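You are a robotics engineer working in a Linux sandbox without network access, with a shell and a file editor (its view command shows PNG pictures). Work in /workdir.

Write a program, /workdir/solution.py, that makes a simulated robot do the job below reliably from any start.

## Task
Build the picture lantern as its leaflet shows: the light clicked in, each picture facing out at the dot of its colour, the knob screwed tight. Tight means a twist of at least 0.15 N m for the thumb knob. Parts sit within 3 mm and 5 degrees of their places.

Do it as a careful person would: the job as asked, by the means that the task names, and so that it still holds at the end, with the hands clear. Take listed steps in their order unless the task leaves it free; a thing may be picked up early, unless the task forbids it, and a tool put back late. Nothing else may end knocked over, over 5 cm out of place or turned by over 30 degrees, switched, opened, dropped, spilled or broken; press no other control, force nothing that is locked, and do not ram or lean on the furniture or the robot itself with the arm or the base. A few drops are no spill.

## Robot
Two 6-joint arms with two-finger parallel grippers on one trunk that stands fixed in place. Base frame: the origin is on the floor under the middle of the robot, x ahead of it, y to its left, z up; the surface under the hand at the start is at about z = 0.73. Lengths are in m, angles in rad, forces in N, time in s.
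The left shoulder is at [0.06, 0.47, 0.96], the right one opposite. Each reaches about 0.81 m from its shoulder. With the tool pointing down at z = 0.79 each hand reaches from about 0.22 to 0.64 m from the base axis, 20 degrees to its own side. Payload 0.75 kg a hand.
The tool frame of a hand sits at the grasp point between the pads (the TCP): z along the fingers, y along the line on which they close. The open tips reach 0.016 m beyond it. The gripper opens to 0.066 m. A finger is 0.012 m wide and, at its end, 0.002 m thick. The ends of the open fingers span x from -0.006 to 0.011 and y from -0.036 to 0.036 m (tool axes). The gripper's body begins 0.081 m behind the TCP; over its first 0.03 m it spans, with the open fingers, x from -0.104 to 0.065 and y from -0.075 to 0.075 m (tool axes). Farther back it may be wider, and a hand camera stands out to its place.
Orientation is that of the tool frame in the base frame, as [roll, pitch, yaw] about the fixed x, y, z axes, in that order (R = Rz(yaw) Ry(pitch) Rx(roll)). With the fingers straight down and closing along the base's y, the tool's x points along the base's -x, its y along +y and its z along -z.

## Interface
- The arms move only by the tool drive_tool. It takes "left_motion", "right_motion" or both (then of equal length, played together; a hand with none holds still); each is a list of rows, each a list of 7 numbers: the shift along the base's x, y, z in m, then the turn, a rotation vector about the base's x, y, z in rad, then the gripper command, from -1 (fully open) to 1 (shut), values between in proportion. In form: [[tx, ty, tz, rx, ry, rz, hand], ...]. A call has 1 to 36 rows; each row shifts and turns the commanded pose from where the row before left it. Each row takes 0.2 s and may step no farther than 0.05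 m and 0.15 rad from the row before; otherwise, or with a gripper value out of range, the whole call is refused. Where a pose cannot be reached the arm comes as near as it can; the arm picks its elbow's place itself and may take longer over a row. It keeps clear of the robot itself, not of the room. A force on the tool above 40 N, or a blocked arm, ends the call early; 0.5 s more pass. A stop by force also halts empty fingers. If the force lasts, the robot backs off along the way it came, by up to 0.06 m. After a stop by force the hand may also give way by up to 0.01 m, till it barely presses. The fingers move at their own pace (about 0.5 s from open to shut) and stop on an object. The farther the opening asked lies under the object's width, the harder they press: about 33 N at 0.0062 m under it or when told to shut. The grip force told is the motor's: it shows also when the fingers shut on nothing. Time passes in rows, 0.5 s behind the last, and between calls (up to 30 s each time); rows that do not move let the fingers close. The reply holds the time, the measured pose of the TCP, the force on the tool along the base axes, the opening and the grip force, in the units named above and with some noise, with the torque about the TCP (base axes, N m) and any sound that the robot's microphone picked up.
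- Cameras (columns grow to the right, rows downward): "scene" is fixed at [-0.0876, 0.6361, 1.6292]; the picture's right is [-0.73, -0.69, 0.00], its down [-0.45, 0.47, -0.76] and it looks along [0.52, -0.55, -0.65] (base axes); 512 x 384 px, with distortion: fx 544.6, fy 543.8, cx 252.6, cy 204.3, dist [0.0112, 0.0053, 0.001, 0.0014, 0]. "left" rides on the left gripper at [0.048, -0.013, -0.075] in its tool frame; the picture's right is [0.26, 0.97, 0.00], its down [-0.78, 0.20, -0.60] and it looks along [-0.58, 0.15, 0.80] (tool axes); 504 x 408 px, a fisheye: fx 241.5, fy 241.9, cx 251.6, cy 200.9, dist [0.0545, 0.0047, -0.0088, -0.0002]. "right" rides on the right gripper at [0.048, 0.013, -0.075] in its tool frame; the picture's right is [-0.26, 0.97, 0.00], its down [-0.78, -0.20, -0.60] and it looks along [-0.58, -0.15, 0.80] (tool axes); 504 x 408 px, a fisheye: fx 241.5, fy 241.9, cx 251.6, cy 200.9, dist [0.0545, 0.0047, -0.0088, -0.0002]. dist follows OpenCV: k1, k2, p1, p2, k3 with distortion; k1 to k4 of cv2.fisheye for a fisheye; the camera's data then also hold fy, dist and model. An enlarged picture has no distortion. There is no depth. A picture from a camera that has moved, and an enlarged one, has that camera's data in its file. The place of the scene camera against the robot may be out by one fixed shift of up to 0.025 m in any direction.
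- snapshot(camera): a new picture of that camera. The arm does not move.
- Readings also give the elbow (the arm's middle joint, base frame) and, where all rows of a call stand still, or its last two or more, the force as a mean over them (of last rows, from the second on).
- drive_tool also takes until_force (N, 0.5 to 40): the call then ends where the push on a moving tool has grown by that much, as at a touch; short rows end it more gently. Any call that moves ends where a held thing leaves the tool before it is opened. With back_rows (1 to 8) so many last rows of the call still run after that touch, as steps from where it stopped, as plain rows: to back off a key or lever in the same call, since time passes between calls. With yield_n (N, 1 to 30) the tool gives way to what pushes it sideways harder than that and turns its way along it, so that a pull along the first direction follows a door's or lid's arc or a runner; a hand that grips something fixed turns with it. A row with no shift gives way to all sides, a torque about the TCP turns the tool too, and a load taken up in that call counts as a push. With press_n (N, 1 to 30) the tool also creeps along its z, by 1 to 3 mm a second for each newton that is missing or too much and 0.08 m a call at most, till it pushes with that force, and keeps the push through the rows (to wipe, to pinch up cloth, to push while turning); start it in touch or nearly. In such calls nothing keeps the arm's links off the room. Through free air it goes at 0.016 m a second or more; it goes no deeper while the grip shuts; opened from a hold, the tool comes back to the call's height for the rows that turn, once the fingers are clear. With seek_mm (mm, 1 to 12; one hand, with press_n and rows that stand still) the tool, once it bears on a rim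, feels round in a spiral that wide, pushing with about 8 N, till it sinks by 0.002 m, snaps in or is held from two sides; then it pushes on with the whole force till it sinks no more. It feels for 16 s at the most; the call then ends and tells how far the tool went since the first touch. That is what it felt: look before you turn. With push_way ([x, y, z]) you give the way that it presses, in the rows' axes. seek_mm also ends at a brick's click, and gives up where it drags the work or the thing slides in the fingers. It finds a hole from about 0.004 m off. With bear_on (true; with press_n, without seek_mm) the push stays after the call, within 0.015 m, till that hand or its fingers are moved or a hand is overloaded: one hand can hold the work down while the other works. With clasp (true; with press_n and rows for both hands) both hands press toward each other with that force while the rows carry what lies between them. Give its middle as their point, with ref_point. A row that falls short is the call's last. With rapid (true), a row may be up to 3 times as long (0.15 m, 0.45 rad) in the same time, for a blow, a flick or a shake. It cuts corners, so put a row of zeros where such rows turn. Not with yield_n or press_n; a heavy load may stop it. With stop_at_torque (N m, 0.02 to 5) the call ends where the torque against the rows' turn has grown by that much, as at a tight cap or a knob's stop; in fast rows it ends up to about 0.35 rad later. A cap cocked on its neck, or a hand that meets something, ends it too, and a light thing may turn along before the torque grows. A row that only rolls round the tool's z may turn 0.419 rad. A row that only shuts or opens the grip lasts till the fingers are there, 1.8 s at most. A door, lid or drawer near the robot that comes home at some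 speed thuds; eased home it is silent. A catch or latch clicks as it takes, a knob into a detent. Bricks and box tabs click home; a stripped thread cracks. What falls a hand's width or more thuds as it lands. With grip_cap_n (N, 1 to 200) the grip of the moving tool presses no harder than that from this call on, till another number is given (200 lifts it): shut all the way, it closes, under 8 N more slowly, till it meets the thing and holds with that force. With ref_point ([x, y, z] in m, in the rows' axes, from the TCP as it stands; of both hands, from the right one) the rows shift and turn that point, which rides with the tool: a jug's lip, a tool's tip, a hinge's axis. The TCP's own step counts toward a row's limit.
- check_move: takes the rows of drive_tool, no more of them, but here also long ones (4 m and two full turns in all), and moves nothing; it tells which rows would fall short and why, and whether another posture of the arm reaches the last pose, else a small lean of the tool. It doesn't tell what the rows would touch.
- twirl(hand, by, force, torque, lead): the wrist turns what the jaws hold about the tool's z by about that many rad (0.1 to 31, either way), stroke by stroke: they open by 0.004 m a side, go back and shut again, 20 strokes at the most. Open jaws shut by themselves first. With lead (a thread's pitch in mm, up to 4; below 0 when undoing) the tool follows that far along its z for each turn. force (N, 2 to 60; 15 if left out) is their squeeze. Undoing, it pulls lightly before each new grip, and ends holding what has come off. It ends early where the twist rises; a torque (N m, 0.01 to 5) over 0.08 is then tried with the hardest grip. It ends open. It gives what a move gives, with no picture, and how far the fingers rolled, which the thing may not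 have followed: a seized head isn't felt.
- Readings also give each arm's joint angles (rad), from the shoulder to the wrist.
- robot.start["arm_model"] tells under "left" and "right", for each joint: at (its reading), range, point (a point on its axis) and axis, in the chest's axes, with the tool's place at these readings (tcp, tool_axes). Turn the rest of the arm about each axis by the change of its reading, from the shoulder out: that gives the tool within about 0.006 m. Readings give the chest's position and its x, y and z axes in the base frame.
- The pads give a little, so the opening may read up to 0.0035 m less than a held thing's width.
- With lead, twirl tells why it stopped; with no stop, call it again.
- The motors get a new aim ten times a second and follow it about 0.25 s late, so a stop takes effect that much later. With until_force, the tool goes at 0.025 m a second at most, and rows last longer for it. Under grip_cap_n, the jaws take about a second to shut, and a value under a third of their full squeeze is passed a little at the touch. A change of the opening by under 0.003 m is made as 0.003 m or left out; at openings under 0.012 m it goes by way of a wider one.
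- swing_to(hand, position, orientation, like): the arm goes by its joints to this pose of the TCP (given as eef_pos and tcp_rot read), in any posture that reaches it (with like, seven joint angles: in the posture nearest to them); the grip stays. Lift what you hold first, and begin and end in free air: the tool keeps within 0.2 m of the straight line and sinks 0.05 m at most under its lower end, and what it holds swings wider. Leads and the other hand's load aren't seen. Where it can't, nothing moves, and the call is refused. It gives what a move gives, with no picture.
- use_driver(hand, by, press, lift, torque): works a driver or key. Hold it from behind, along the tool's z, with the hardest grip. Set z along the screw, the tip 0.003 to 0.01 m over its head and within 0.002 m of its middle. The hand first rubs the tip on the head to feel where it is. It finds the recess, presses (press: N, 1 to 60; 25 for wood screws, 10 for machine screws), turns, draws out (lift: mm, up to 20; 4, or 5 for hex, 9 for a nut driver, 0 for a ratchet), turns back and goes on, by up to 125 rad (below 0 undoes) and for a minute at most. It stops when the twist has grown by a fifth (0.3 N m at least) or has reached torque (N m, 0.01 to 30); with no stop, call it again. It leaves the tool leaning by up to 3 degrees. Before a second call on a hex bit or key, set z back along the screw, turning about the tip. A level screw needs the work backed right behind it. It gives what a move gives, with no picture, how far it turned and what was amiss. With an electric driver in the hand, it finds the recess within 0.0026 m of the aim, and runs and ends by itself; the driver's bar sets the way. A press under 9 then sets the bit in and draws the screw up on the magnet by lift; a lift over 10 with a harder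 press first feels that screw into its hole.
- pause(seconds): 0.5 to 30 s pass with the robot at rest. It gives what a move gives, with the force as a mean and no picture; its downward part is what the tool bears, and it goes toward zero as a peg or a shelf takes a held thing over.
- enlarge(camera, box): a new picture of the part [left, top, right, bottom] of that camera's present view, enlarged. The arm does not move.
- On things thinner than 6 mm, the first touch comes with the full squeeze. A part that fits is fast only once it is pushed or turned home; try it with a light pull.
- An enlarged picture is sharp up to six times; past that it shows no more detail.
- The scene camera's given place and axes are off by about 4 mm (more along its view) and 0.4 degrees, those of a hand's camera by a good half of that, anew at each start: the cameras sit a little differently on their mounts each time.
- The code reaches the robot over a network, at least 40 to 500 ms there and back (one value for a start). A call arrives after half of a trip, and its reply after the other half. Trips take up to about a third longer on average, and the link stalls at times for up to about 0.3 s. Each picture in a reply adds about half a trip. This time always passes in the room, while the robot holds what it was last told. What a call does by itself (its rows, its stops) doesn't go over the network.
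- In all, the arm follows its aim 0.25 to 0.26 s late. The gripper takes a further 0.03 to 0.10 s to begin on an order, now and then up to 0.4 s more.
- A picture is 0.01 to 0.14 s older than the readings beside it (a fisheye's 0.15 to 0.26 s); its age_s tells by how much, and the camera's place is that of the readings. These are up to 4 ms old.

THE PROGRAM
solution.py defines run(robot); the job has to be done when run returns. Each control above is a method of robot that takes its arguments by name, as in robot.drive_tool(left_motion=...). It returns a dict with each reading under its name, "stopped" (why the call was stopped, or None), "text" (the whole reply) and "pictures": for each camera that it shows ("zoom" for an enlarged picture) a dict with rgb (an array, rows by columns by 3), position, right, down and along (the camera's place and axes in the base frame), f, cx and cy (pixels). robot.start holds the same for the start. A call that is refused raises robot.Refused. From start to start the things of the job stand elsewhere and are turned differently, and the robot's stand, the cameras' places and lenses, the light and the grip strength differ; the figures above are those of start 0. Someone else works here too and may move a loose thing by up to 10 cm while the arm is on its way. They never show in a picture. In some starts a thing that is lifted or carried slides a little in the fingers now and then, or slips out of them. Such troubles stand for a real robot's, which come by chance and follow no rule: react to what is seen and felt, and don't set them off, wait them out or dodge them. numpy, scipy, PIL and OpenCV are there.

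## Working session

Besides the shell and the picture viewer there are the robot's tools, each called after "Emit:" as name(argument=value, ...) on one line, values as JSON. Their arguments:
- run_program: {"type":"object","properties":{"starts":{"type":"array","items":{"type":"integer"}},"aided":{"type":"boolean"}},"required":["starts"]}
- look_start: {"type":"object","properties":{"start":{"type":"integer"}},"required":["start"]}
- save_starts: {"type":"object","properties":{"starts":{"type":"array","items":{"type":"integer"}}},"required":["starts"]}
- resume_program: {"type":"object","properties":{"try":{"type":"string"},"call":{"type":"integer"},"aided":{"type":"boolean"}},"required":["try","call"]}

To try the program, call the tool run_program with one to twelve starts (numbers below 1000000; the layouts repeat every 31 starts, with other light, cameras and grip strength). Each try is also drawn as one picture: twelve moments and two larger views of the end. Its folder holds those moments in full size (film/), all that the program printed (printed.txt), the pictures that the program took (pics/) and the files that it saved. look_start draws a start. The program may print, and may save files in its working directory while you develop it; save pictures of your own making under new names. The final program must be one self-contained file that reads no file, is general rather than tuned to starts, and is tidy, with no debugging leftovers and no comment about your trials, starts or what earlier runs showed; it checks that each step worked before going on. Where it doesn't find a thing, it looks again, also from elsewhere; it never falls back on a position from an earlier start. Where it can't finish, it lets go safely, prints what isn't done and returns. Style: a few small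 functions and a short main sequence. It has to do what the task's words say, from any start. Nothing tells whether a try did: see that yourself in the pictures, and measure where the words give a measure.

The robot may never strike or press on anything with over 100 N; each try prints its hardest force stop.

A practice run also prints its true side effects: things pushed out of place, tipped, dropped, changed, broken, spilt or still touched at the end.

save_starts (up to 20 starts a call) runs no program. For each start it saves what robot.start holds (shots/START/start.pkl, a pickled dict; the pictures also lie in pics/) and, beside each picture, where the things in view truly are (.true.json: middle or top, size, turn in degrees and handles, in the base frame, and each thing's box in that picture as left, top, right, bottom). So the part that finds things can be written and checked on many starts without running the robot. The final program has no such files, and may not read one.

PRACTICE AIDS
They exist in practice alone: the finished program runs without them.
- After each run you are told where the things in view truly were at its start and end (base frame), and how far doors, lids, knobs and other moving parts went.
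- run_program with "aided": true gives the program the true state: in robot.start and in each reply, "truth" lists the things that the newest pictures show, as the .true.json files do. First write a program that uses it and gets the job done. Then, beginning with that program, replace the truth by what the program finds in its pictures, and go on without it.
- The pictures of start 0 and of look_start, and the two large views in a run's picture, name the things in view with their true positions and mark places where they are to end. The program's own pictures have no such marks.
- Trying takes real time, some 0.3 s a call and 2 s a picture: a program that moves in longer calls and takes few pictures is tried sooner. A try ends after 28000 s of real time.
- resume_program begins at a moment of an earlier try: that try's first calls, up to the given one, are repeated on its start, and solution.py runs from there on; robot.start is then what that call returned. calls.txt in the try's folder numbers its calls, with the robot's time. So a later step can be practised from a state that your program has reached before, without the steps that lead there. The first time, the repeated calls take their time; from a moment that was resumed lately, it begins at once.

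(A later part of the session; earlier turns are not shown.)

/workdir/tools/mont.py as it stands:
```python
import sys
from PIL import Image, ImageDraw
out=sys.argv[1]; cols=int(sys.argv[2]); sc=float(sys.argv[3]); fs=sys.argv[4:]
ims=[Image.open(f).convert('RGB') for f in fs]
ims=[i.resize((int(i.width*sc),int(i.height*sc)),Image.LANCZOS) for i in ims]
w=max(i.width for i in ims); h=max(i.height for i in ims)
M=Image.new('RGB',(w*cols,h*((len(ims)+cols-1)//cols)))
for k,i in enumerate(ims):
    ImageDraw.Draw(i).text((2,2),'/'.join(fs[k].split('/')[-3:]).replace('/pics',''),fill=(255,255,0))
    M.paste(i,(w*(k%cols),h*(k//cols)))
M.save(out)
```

View /workdir/tmp/a.png

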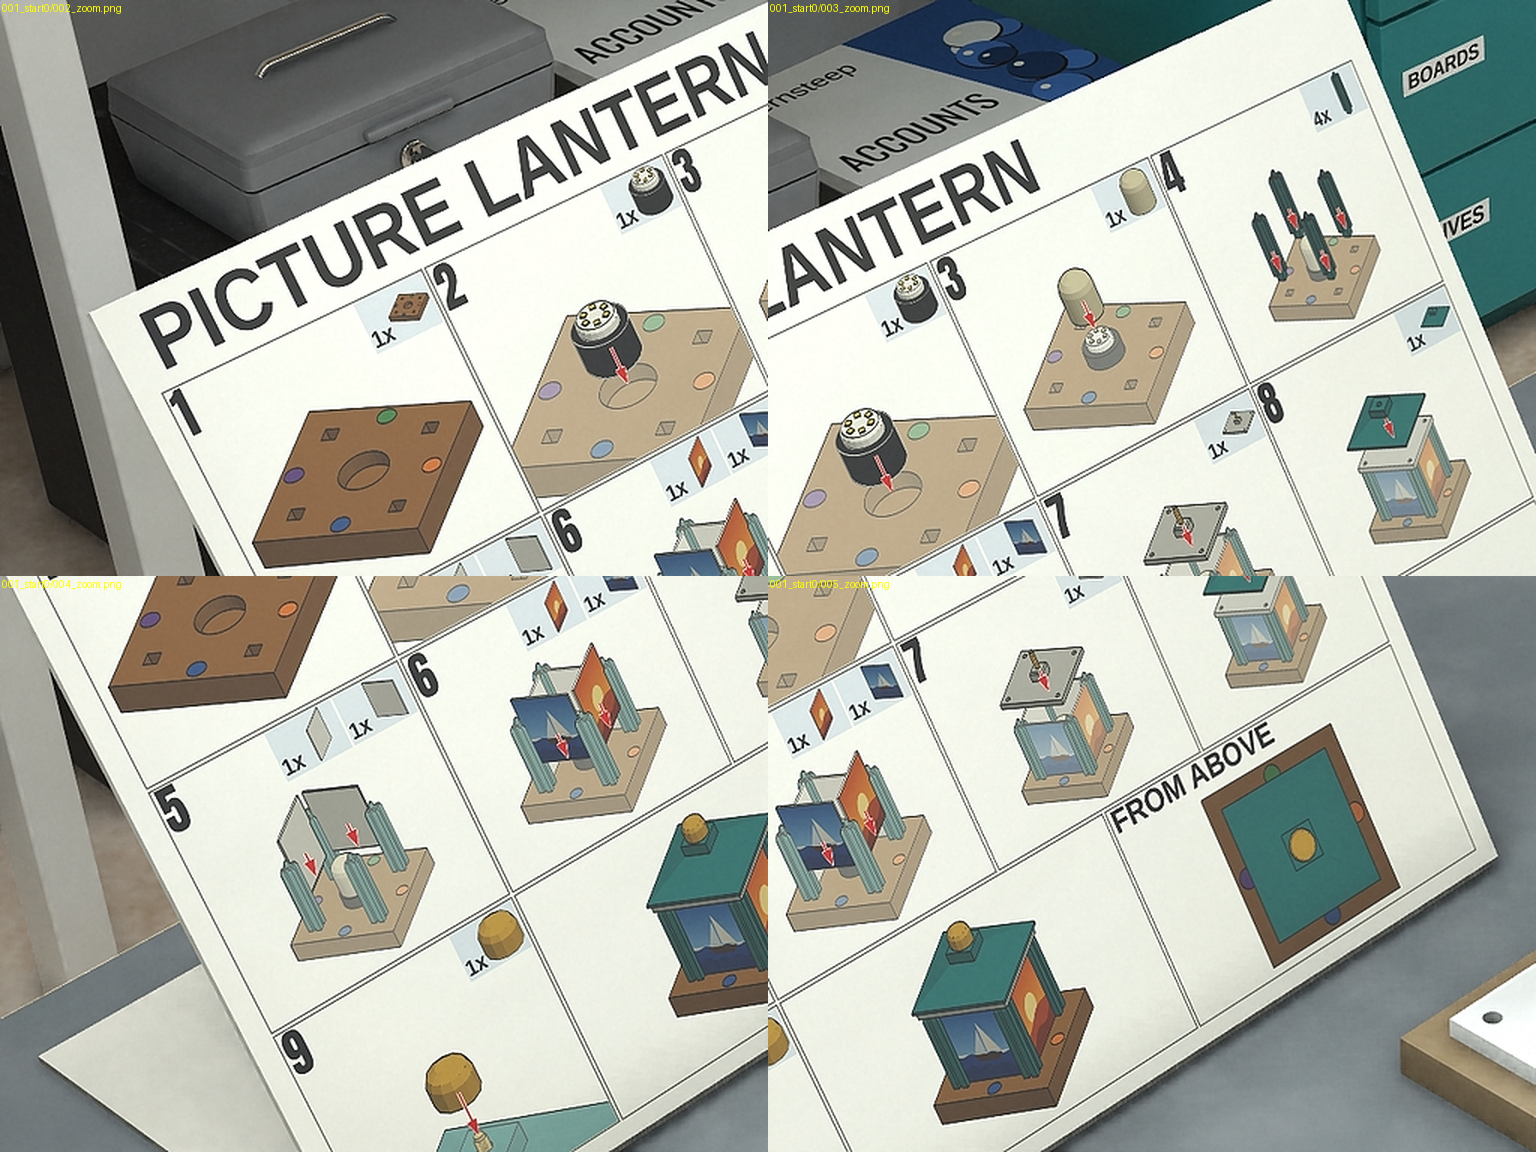

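View /workdir/tmp/b.png

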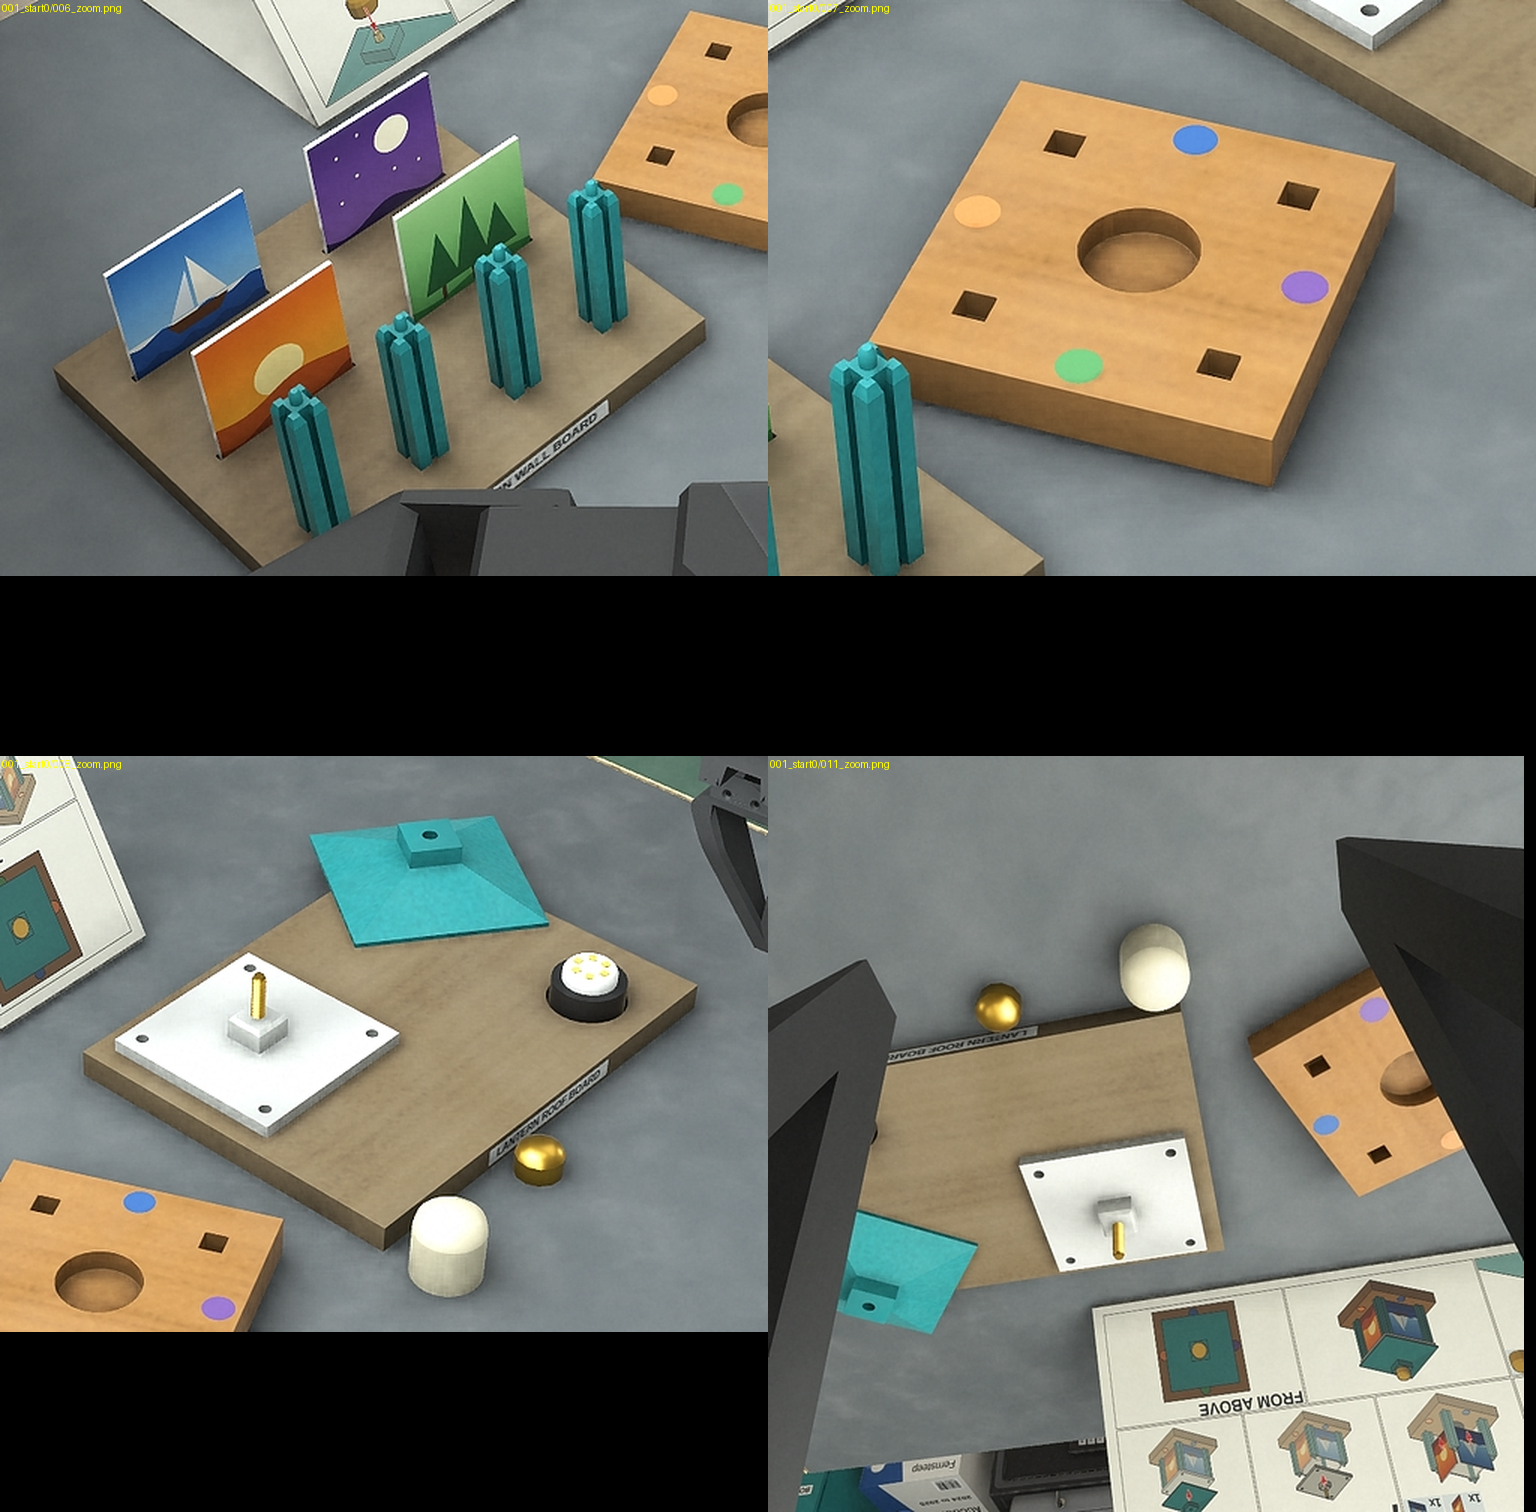

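```bash
cd /workdir; python3 tools/mont.py tmp/a.png 4 0.95 $(for i in 0 1 2 3 4 5 6 7 8 9 10 11; do echo shots/$i/pics/000_scene.png; done);python3 tools/mont.py tmp/b.png 4 0.95 $(for i in 12 13 14 15 16 17 18 19; do echo shots/$i/pics/000_scene.png; done)
cat > tools/t1.py <<'E'
import json,pickle,numpy as np
for i in range(20):
    s=pickle.load(open(f'shots/{i}/start.pkl','rb'))
    T=json.load(open(f'shots/{i}/pics/000_scene.true.json'))['things']
    print('---',i,s['left_eef_pos'],s['right_eef_pos'],s['chest position'],s['chest axes'][0],s['pictures']['scene']['position'],s['pictures']['scene']['along'],s['pictures']['scene']['f'])
    print('; '.join(f"{t['name'].replace('picture panel','').replace('corner ','').replace('lantern ','')} {t['centre'][0]:.3f} {t['centre'][1]:.3f} {t['yaw']:.0f}" for t in T))
    print(set((t['name'][-5:],tuple(t['size']),tuple(t['foot_top_z'])) for t in T) if i<3 else T[0]['foot_top_z'])
E
python3 tools/t1.py
```

```text
--- 0 [0.3314, 0.7107, 1.0416] [0.3142, -0.1622, 1.0483] [-0.0001, -0.0001, 0.96] [1.0, -0.0004, 0.0] [-0.0876  0.6361  1.6292] [ 0.5197 -0.5516 -0.6525] 544.6
base 0.574 -0.013 24; post 0.540 0.325 -90; post 0.540 0.265 -90; post 0.540 0.205 -90; post 0.540 0.145 -90; blue  0.683 0.295 -90; orange  0.610 0.295 -90; green  0.610 0.175 -90; purple  0.683 0.175 -90; light globe 0.467 -0.161 161; ceiling plate 0.650 -0.220 -90; roof 0.683 -0.416 143; light module 0.540 -0.385 180; thumb knob 0.480 -0.259 -82
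{(' post', (0.018, 0.018, 0.109), (0.735, 0.844)), ('odule', (0.044, 0.044, 0.034), (0.735, 0.769)), ('globe', (0.039, 0.039, 0.043), (0.73, 0.773)), ('plate', (0.114, 0.114, 0.05), (0.747, 0.797)), (' knob', (0.028, 0.028, 0.019), (0.73, 0.749)), (' roof', (0.12, 0.12, 0.034), (0.747, 0.781)), (' base', (0.15, 0.15, 0.026), (0.73, 0.756)), ('panel', (0.081, 0.003, 0.088), (0.735, 0.823))}
--- 1 [0.3531, 0.2238, 1.0438] [0.3395, -0.0935, 1.0151] [-0.0, -0.0001, 0.9599] [1.0, 0.0, 0.0] [ 0.3214 -0.6975  1.4676] [ 0.1467  0.7213 -0.6769] 386.7
base 0.571 0.111 -93; post 0.490 0.425 -90; post 0.490 0.365 -90; post 0.490 0.305 -90; post 0.490 0.245 -90; blue  0.632 0.395 -90; orange  0.560 0.395 -90; green  0.560 0.275 -90; purple  0.632 0.275 -90; light globe 0.416 -0.163 178; ceiling plate 0.602 -0.134 -90; roof 0.654 -0.344 -56; light module 0.493 -0.300 -180; thumb knob 0.457 0.048 165; roof board 0.562 -0.210 -90; wall board 0.560 0.335 -90
{('board', (0.25, 0.22, 0.017), (0.73, 0.747)), (' post', (0.018, 0.018, 0.109), (0.735, 0.844)), ('odule', (0.044, 0.044, 0.034), (0.735, 0.769)), ('globe', (0.039, 0.039, 0.043), (0.73, 0.773)), ('plate', (0.114, 0.114, 0.05), (0.747, 0.797)), (' knob', (0.028, 0.028, 0.019), (0.73, 0.749)), (' roof', (0.12, 0.12, 0.034), (0.747, 0.781)), (' base', (0.15, 0.15, 0.026), (0.73, 0.756)), ('board', (0.29, 0.22, 0.017), (0.73, 0.747)), ('panel', (0.081, 0.003, 0.088), (0.735, 0.823))}
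--- 2 [0.3268, 0.1356, 1.0416] [0.3223, -0.1436, 1.0044] [-0.0, 0.0002, 0.9599] [1.0, -0.0004, 0.0] [-0.2558  1.0092  1.9397] [ 0.4417 -0.5983 -0.6686] 544.6
base 0.504 0.027 151; post 0.490 0.375 -90; post 0.490 0.315 -90; post 0.490 0.255 -90; post 0.490 0.195 -90; blue  0.633 0.345 -90; orange  0.560 0.345 -90; green  0.560 0.225 -90; purple  0.633 0.225 -90; light globe 0.429 -0.156 -13; ceiling plate 0.600 -0.170 -90; roof 0.678 -0.329 -54; light module 0.489 -0.414 -72; thumb knob 0.432 -0.236 -173; roof board 0.560 -0.245 -90; wall board 0.560 0.285 -90
{('board', (0.25, 0.22, 0.017), (0.73, 0.747)), (' post', (0.018, 0.018, 0.109), (0.735, 0.844)), ('globe', (0.039, 0.039, 0.043), (0.73, 0.773)), ('odule', (0.044, 0.044, 0.034), (0.73, 0.764)), (' roof', (0.12, 0.12, 0.034), (0.73, 0.795)), ('plate', (0.114, 0.114, 0.05), (0.747, 0.797)), (' knob', (0.028, 0.028, 0.019), (0.73, 0.749)), (' base', (0.15, 0.15, 0.026), (0.73, 0.756)), ('board', (0.29, 0.22, 0.017), (0.73, 0.747)), ('panel', (0.081, 0.003, 0.088), (0.735, 0.823))}
--- 3 [0.2945, 0.745, 0.993] [0.2829, -0.0538, 1.0703] [-0.0003, -0.0, 0.9601] [1.0, 0.0, 0.0] [-0.0125  0.8981  1.9671] [ 0.2807 -0.4916 -0.8243] 501.0
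base 0.598 0.068 -23; post 0.490 0.425 -90; post 0.490 0.365 -90; post 0.490 0.305 -90; post 0.490 0.245 -90; blue  0.632 0.395 -90; orange  0.560 0.395 -90; green  0.560 0.275 -90; purple  0.632 0.275 -90; light globe 0.464 -0.182 -175; ceiling plate 0.600 -0.120 -90; roof 0.661 -0.288 103; light module 0.490 -0.285 180; thumb knob 0.433 -0.083 -28
[0.73, 0.756]
--- 4 [0.3145, 0.7285, 1.0371] [0.2777, -0.0776, 1.0412] [-0.0001, 0.0002, 0.9601] [1.0, -0.0004, 0.0] [0.1473 0.7185 1.7312] [ 0.2719 -0.5696 -0.7757] 544.6
base 0.520 0.032 4; post 0.484 0.367 -88; post 0.486 0.307 -88; post 0.489 0.247 -88; post 0.491 0.187 -88; blue  0.628 0.342 -88; orange  0.555 0.340 -88; green  0.560 0.220 -88; purple  0.632 0.223 -88; light globe 0.320 -0.051 73; ceiling plate 0.594 -0.161 -89; roof 0.646 -0.368 -104; light module 0.449 -0.414 171; thumb knob 0.494 -0.181 -123; roof board 0.556 -0.237 -89
[0.73, 0.756]
--- 5 [0.3136, 0.7307, 1.0673] [0.3268, -0.1337, 1.0206] [0.0001, -0.0002, 0.96] [1.0, -0.0004, 0.0] [-0.0359  0.6472  1.7027] [ 0.4236 -0.5412 -0.7264] 544.6
base 0.551 0.058 81; post 0.490 0.375 -90; post 0.490 0.315 -90; post 0.490 0.255 -90; post 0.490 0.195 -90; blue  0.633 0.345 -90; orange  0.560 0.345 -90; green  0.560 0.225 -90; purple  0.633 0.225 -90; light globe 0.313 -0.232 -69; ceiling plate 0.600 -0.170 -90; roof 0.605 -0.406 -78; light module 0.490 -0.335 180; thumb knob 0.422 -0.117 -47; roof board 0.560 -0.245 -90
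[0.73, 0.756]
--- 6 [0.3209, 0.7207, 0.9968] [0.3243, -0.14, 1.039] [0.0, -0.0, 0.96] [1.0, -0.0004, 0.0] [0.1317 0.7076 1.7324] [ 0.2677 -0.5933 -0.7591] 544.6
base 0.490 0.024 -64; post 0.490 0.375 -90; post 0.490 0.315 -90; post 0.490 0.255 -90; post 0.490 0.195 -90; blue  0.633 0.345 -90; orange  0.560 0.345 -90; green  0.560 0.225 -90; purple  0.633 0.225 -90; light globe 0.423 -0.257 -148; ceiling plate 0.618 -0.174 -107; roof 0.643 -0.406 -97; light module 0.490 -0.335 180; thumb knob 0.429 -0.172 7; roof board 0.560 -0.245 -90
[0.73, 0.756]
--- 7 [0.3958, 0.3304, 1.0571] [0.3457, -0.0651, 1.0223] [-0.0, 0.0, 0.96] [1.0, -0.0004, 0.0] [ 0.2678 -0.4508  1.6421] [ 0.2126  0.529  -0.8216] 370.9
base 0.595 0.115 -99; post 0.490 0.475 -90; post 0.490 0.415 -90; post 0.490 0.355 -90; post 0.490 0.295 -90; blue  0.633 0.445 -90; orange  0.560 0.445 -90; green  0.560 0.325 -90; purple  0.633 0.325 -90; light globe 0.439 0.034 -63; ceiling plate 0.600 -0.070 -90; roof 0.625 -0.298 -153; light module 0.490 -0.235 180; thumb knob 0.432 -0.076 -167; wall board 0.560 0.385 -90; roof board 0.560 -0.145 -90
[0.73, 0.756]
--- 8 [0.4708, 0.3203, 0.9706] [0.338, -0.0966, 0.9982] [0.0003, 0.0001, 0.96] [1.0, -0.0004, 0.0] [ 0.2157 -0.7901  1.3789] [ 0.2851  0.7699 -0.571 ] 447.5
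base 0.534 0.051 -19; post 0.490 0.375 -90; post 0.490 0.315 -90; post 0.490 0.255 -90; post 0.490 0.195 -90; blue  0.633 0.345 -90; orange  0.560 0.345 -90; green  0.560 0.225 -90; purple  0.633 0.225 -90; light globe 0.415 -0.083 59; ceiling plate 0.561 -0.196 87; roof 0.662 -0.401 -30; light module 0.490 -0.335 180; thumb knob 0.434 -0.174 79; wall board 0.560 0.285 -90; roof board 0.560 -0.245 -90
[0.73, 0.756]
--- 9 [0.3556, 0.6781, 0.9858] [0.4124, -0.2231, 1.0075] [0.0001, 0.0001, 0.96] [1.0, -0.0004, 0.0] [0.0287 0.8374 2.0234] [ 0.2239 -0.4877 -0.8438] 517.9
base 0.567 -0.052 91; post 0.490 0.275 -90; post 0.490 0.215 -90; post 0.490 0.155 -90; post 0.490 0.095 -90; blue  0.633 0.245 -90; orange  0.560 0.245 -90; green  0.560 0.125 -90; purple  0.633 0.125 -90; light globe 0.421 -0.265 49; ceiling plate 0.617 -0.275 145; roof 0.653 -0.473 9; light module 0.494 -0.453 -178; thumb knob 0.448 -0.106 -26; roof board 0.561 -0.361 -88
[0.73, 0.756]
--- 10 [0.3008, 0.7422, 1.0584] [0.3398, -0.0936, 1.0257] [-0.0001, -0.0001, 0.9601] [1.0, -0.0004, 0.0] [ 0.1367 -0.556   2.0489] [ 0.2545  0.4694 -0.8455] 473.1
base 0.593 0.096 -97; post 0.540 0.425 -90; post 0.540 0.365 -90; post 0.540 0.305 -90; post 0.540 0.245 -90; blue  0.683 0.395 -90; orange  0.610 0.395 -90; green  0.610 0.275 -90; purple  0.683 0.275 -90; light globe 0.553 -0.192 101; ceiling plate 0.650 -0.120 -90; roof 0.730 -0.309 17; light module 0.517 -0.362 -55; thumb knob 0.520 -0.129 -88; roof board 0.610 -0.195 -90
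[0.73, 0.756]
--- 11 [0.3662, 0.2019, 1.0011] [0.2805, -0.0686, 1.0522] [0.0001, -0.0001, 0.96] [1.0, -0.0004, 0.0] [0.2722 0.8109 1.3397] [ 0.2497 -0.7646 -0.5942] 481.3
base 0.603 0.120 166; post 0.490 0.475 -90; post 0.490 0.415 -90; post 0.490 0.355 -90; post 0.490 0.295 -90; blue  0.633 0.445 -90; orange  0.560 0.445 -90; green  0.560 0.325 -90; purple  0.633 0.325 -90; light globe 0.474 -0.149 -101; ceiling plate 0.605 -0.066 -91; roof 0.650 -0.227 -120; light module 0.497 -0.314 -68; thumb knob 0.423 -0.096 156; wall board 0.560 0.385 -90; roof board 0.564 -0.140 -91
[0.73, 0.756]
--- 12 [0.3279, 0.1328, 1.0471] [0.3248, -0.1379, 1.0018] [0.0, 0.0, 0.9599] [1.0, -0.0004, 0.0] [0.3112 0.5939 1.4659] [ 0.1921 -0.6618 -0.7246] 461.7
base 0.490 -0.031 -27; post 0.490 0.325 -90; post 0.490 0.265 -90; post 0.490 0.205 -90; post 0.490 0.145 -90; blue  0.633 0.295 -90; orange  0.560 0.295 -90; green  0.560 0.175 -90; purple  0.633 0.175 -90; light globe 0.417 -0.211 2; ceiling plate 0.600 -0.220 -90; roof 0.682 -0.378 80; light module 0.490 -0.385 180; thumb knob 0.514 -0.243 -81; roof board 0.560 -0.295 -90; wall board 0.560 0.235 -90
[0.73, 0.756]
--- 13 [0.378, 0.1774, 0.9836] [0.3212, -0.1476, 1.0495] [-0.0, -0.0002, 0.96] [1.0, -0.0004, 0.0] [-0.071   1.1127  1.9718] [ 0.3144 -0.6647 -0.6777] 544.6
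base 0.590 0.046 92; post 0.490 0.375 -90; post 0.490 0.315 -90; post 0.490 0.255 -90; post 0.490 0.195 -90; blue  0.633 0.345 -90; orange  0.560 0.345 -90; green  0.560 0.225 -90; purple  0.633 0.225 -90; light globe 0.292 -0.222 85; ceiling plate 0.591 -0.175 -89; roof 0.652 -0.402 67; light module 0.484 -0.342 -179; thumb knob 0.433 -0.056 135; wall board 0.560 0.285 -90; roof board 0.553 -0.251 -89
[0.73, 0.756]
--- 14 [0.4028, 0.2542, 1.0397] [0.3416, -0.0866, 1.0168] [0.0001, -0.0001, 0.9603] [1.0, -0.0004, 0.0] [ 0.2651 -0.7328  1.4132] [ 0.342   0.6941 -0.6334] 409.4
base 0.598 0.037 159; post 0.490 0.375 -90; post 0.490 0.315 -90; post 0.490 0.255 -90; post 0.490 0.195 -90; blue  0.633 0.345 -90; orange  0.560 0.345 -90; green  0.560 0.225 -90; purple  0.633 0.225 -90; light globe 0.439 -0.037 -116; ceiling plate 0.626 -0.167 -6; roof 0.638 -0.376 8; light module 0.511 -0.415 82; thumb knob 0.410 -0.119 -89; wall board 0.560 0.285 -90; roof board 0.561 -0.233 -92
[0.73, 0.756]
--- 15 [0.3198, 0.1509, 1.0369] [0.3398, -0.0949, 1.0158] [0.0002, -0.0001, 0.9601] [1.0, -0.0004, 0.0] [-0.0309  1.2199  1.842 ] [ 0.356  -0.7042 -0.6143] 544.6
base 0.590 0.029 -82; post 0.501 0.371 -95; post 0.496 0.311 -95; post 0.491 0.252 -95; post 0.487 0.192 -95; blue  0.641 0.330 -95; orange  0.569 0.336 -95; green  0.559 0.216 -95; purple  0.631 0.210 -95; light globe 0.423 -0.035 161; ceiling plate 0.556 -0.176 141; roof 0.611 -0.362 -149; light module 0.490 -0.335 180; thumb knob 0.422 -0.235 12; roof board 0.560 -0.245 -90; wall board 0.564 0.276 -95
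[0.73, 0.756]
--- 16 [0.3978, 0.3215, 1.0123] [0.2793, -0.0717, 1.0516] [0.0, -0.0003, 0.9601] [1.0, -0.0004, 0.0] [ 0.1291 -0.782   1.7398] [ 0.2656  0.6675 -0.6956] 544.6
base 0.602 0.104 -77; post 0.490 0.425 -90; post 0.490 0.365 -90; post 0.490 0.305 -90; post 0.490 0.245 -90; blue  0.633 0.395 -90; orange  0.560 0.395 -90; green  0.560 0.275 -90; purple  0.633 0.275 -90; light globe 0.421 -0.024 175; ceiling plate 0.600 -0.120 -90; roof 0.600 -0.270 -90; light module 0.490 -0.285 180; thumb knob 0.452 -0.094 55; wall board 0.560 0.335 -90; roof board 0.560 -0.195 -90
[0.73, 0.756]
--- 17 [0.3707, 0.1926, 1.0064] [0.3277, -0.1306, 1.0211] [-0.0, 0.0001, 0.96] [1.0, 0.0, 0.0] [ 0.273  -0.7161  1.4232] [ 0.2887  0.7233 -0.6273] 409.5
base 0.607 0.080 18; post 0.540 0.425 -90; post 0.540 0.365 -90; post 0.540 0.305 -90; post 0.540 0.245 -90; blue  0.682 0.395 -90; orange  0.610 0.395 -90; green  0.610 0.275 -90; purple  0.682 0.275 -90; light globe 0.518 -0.136 176; ceiling plate 0.684 -0.135 88; roof 0.652 -0.370 -113; light module 0.496 -0.361 75; thumb knob 0.484 -0.076 17; wall board 0.610 0.335 -90; roof board 0.610 -0.195 -90
[0.73, 0.756]
--- 18 [0.427, 0.3225, 1.0546] [0.3458, -0.0668, 1.0009] [0.0001, 0.0001, 0.9599] [1.0, -0.0004, 0.0] [0.1456 0.7869 1.344 ] [ 0.4624 -0.6657 -0.5857] 544.6
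base 0.597 0.133 95; post 0.490 0.475 -90; post 0.490 0.415 -90; post 0.490 0.355 -90; post 0.490 0.295 -90; blue  0.633 0.445 -90; orange  0.560 0.445 -90; green  0.560 0.325 -90; purple  0.633 0.325 -90; light globe 0.418 0.035 28; ceiling plate 0.620 -0.115 12; roof 0.613 -0.272 169; light module 0.473 -0.225 178; thumb knob 0.500 -0.047 133; roof board 0.546 -0.138 -92; wall board 0.560 0.385 -90
[0.73, 0.756]
--- 19 [0.4089, 0.2291, 0.9701] [0.3387, -0.0964, 0.9893] [0.0, 0.0, 0.9601] [1.0, -0.0004, 0.0] [0.1121 1.0972 1.5164] [ 0.348  -0.7614 -0.547 ] 544.6
base 0.568 0.100 -85; post 0.490 0.475 -90; post 0.490 0.415 -90; post 0.490 0.355 -90; post 0.490 0.295 -90; blue  0.633 0.445 -90; orange  0.560 0.445 -90; green  0.560 0.325 -90; purple  0.633 0.325 -90; light globe 0.461 -0.123 -37; ceiling plate 0.600 -0.070 -90; roof 0.565 -0.276 -67; light module 0.445 -0.314 -76; thumb knob 0.414 0.000 -53; wall board 0.560 0.385 -90; roof board 0.560 -0.145 -90
[0.73, 0.756]
```

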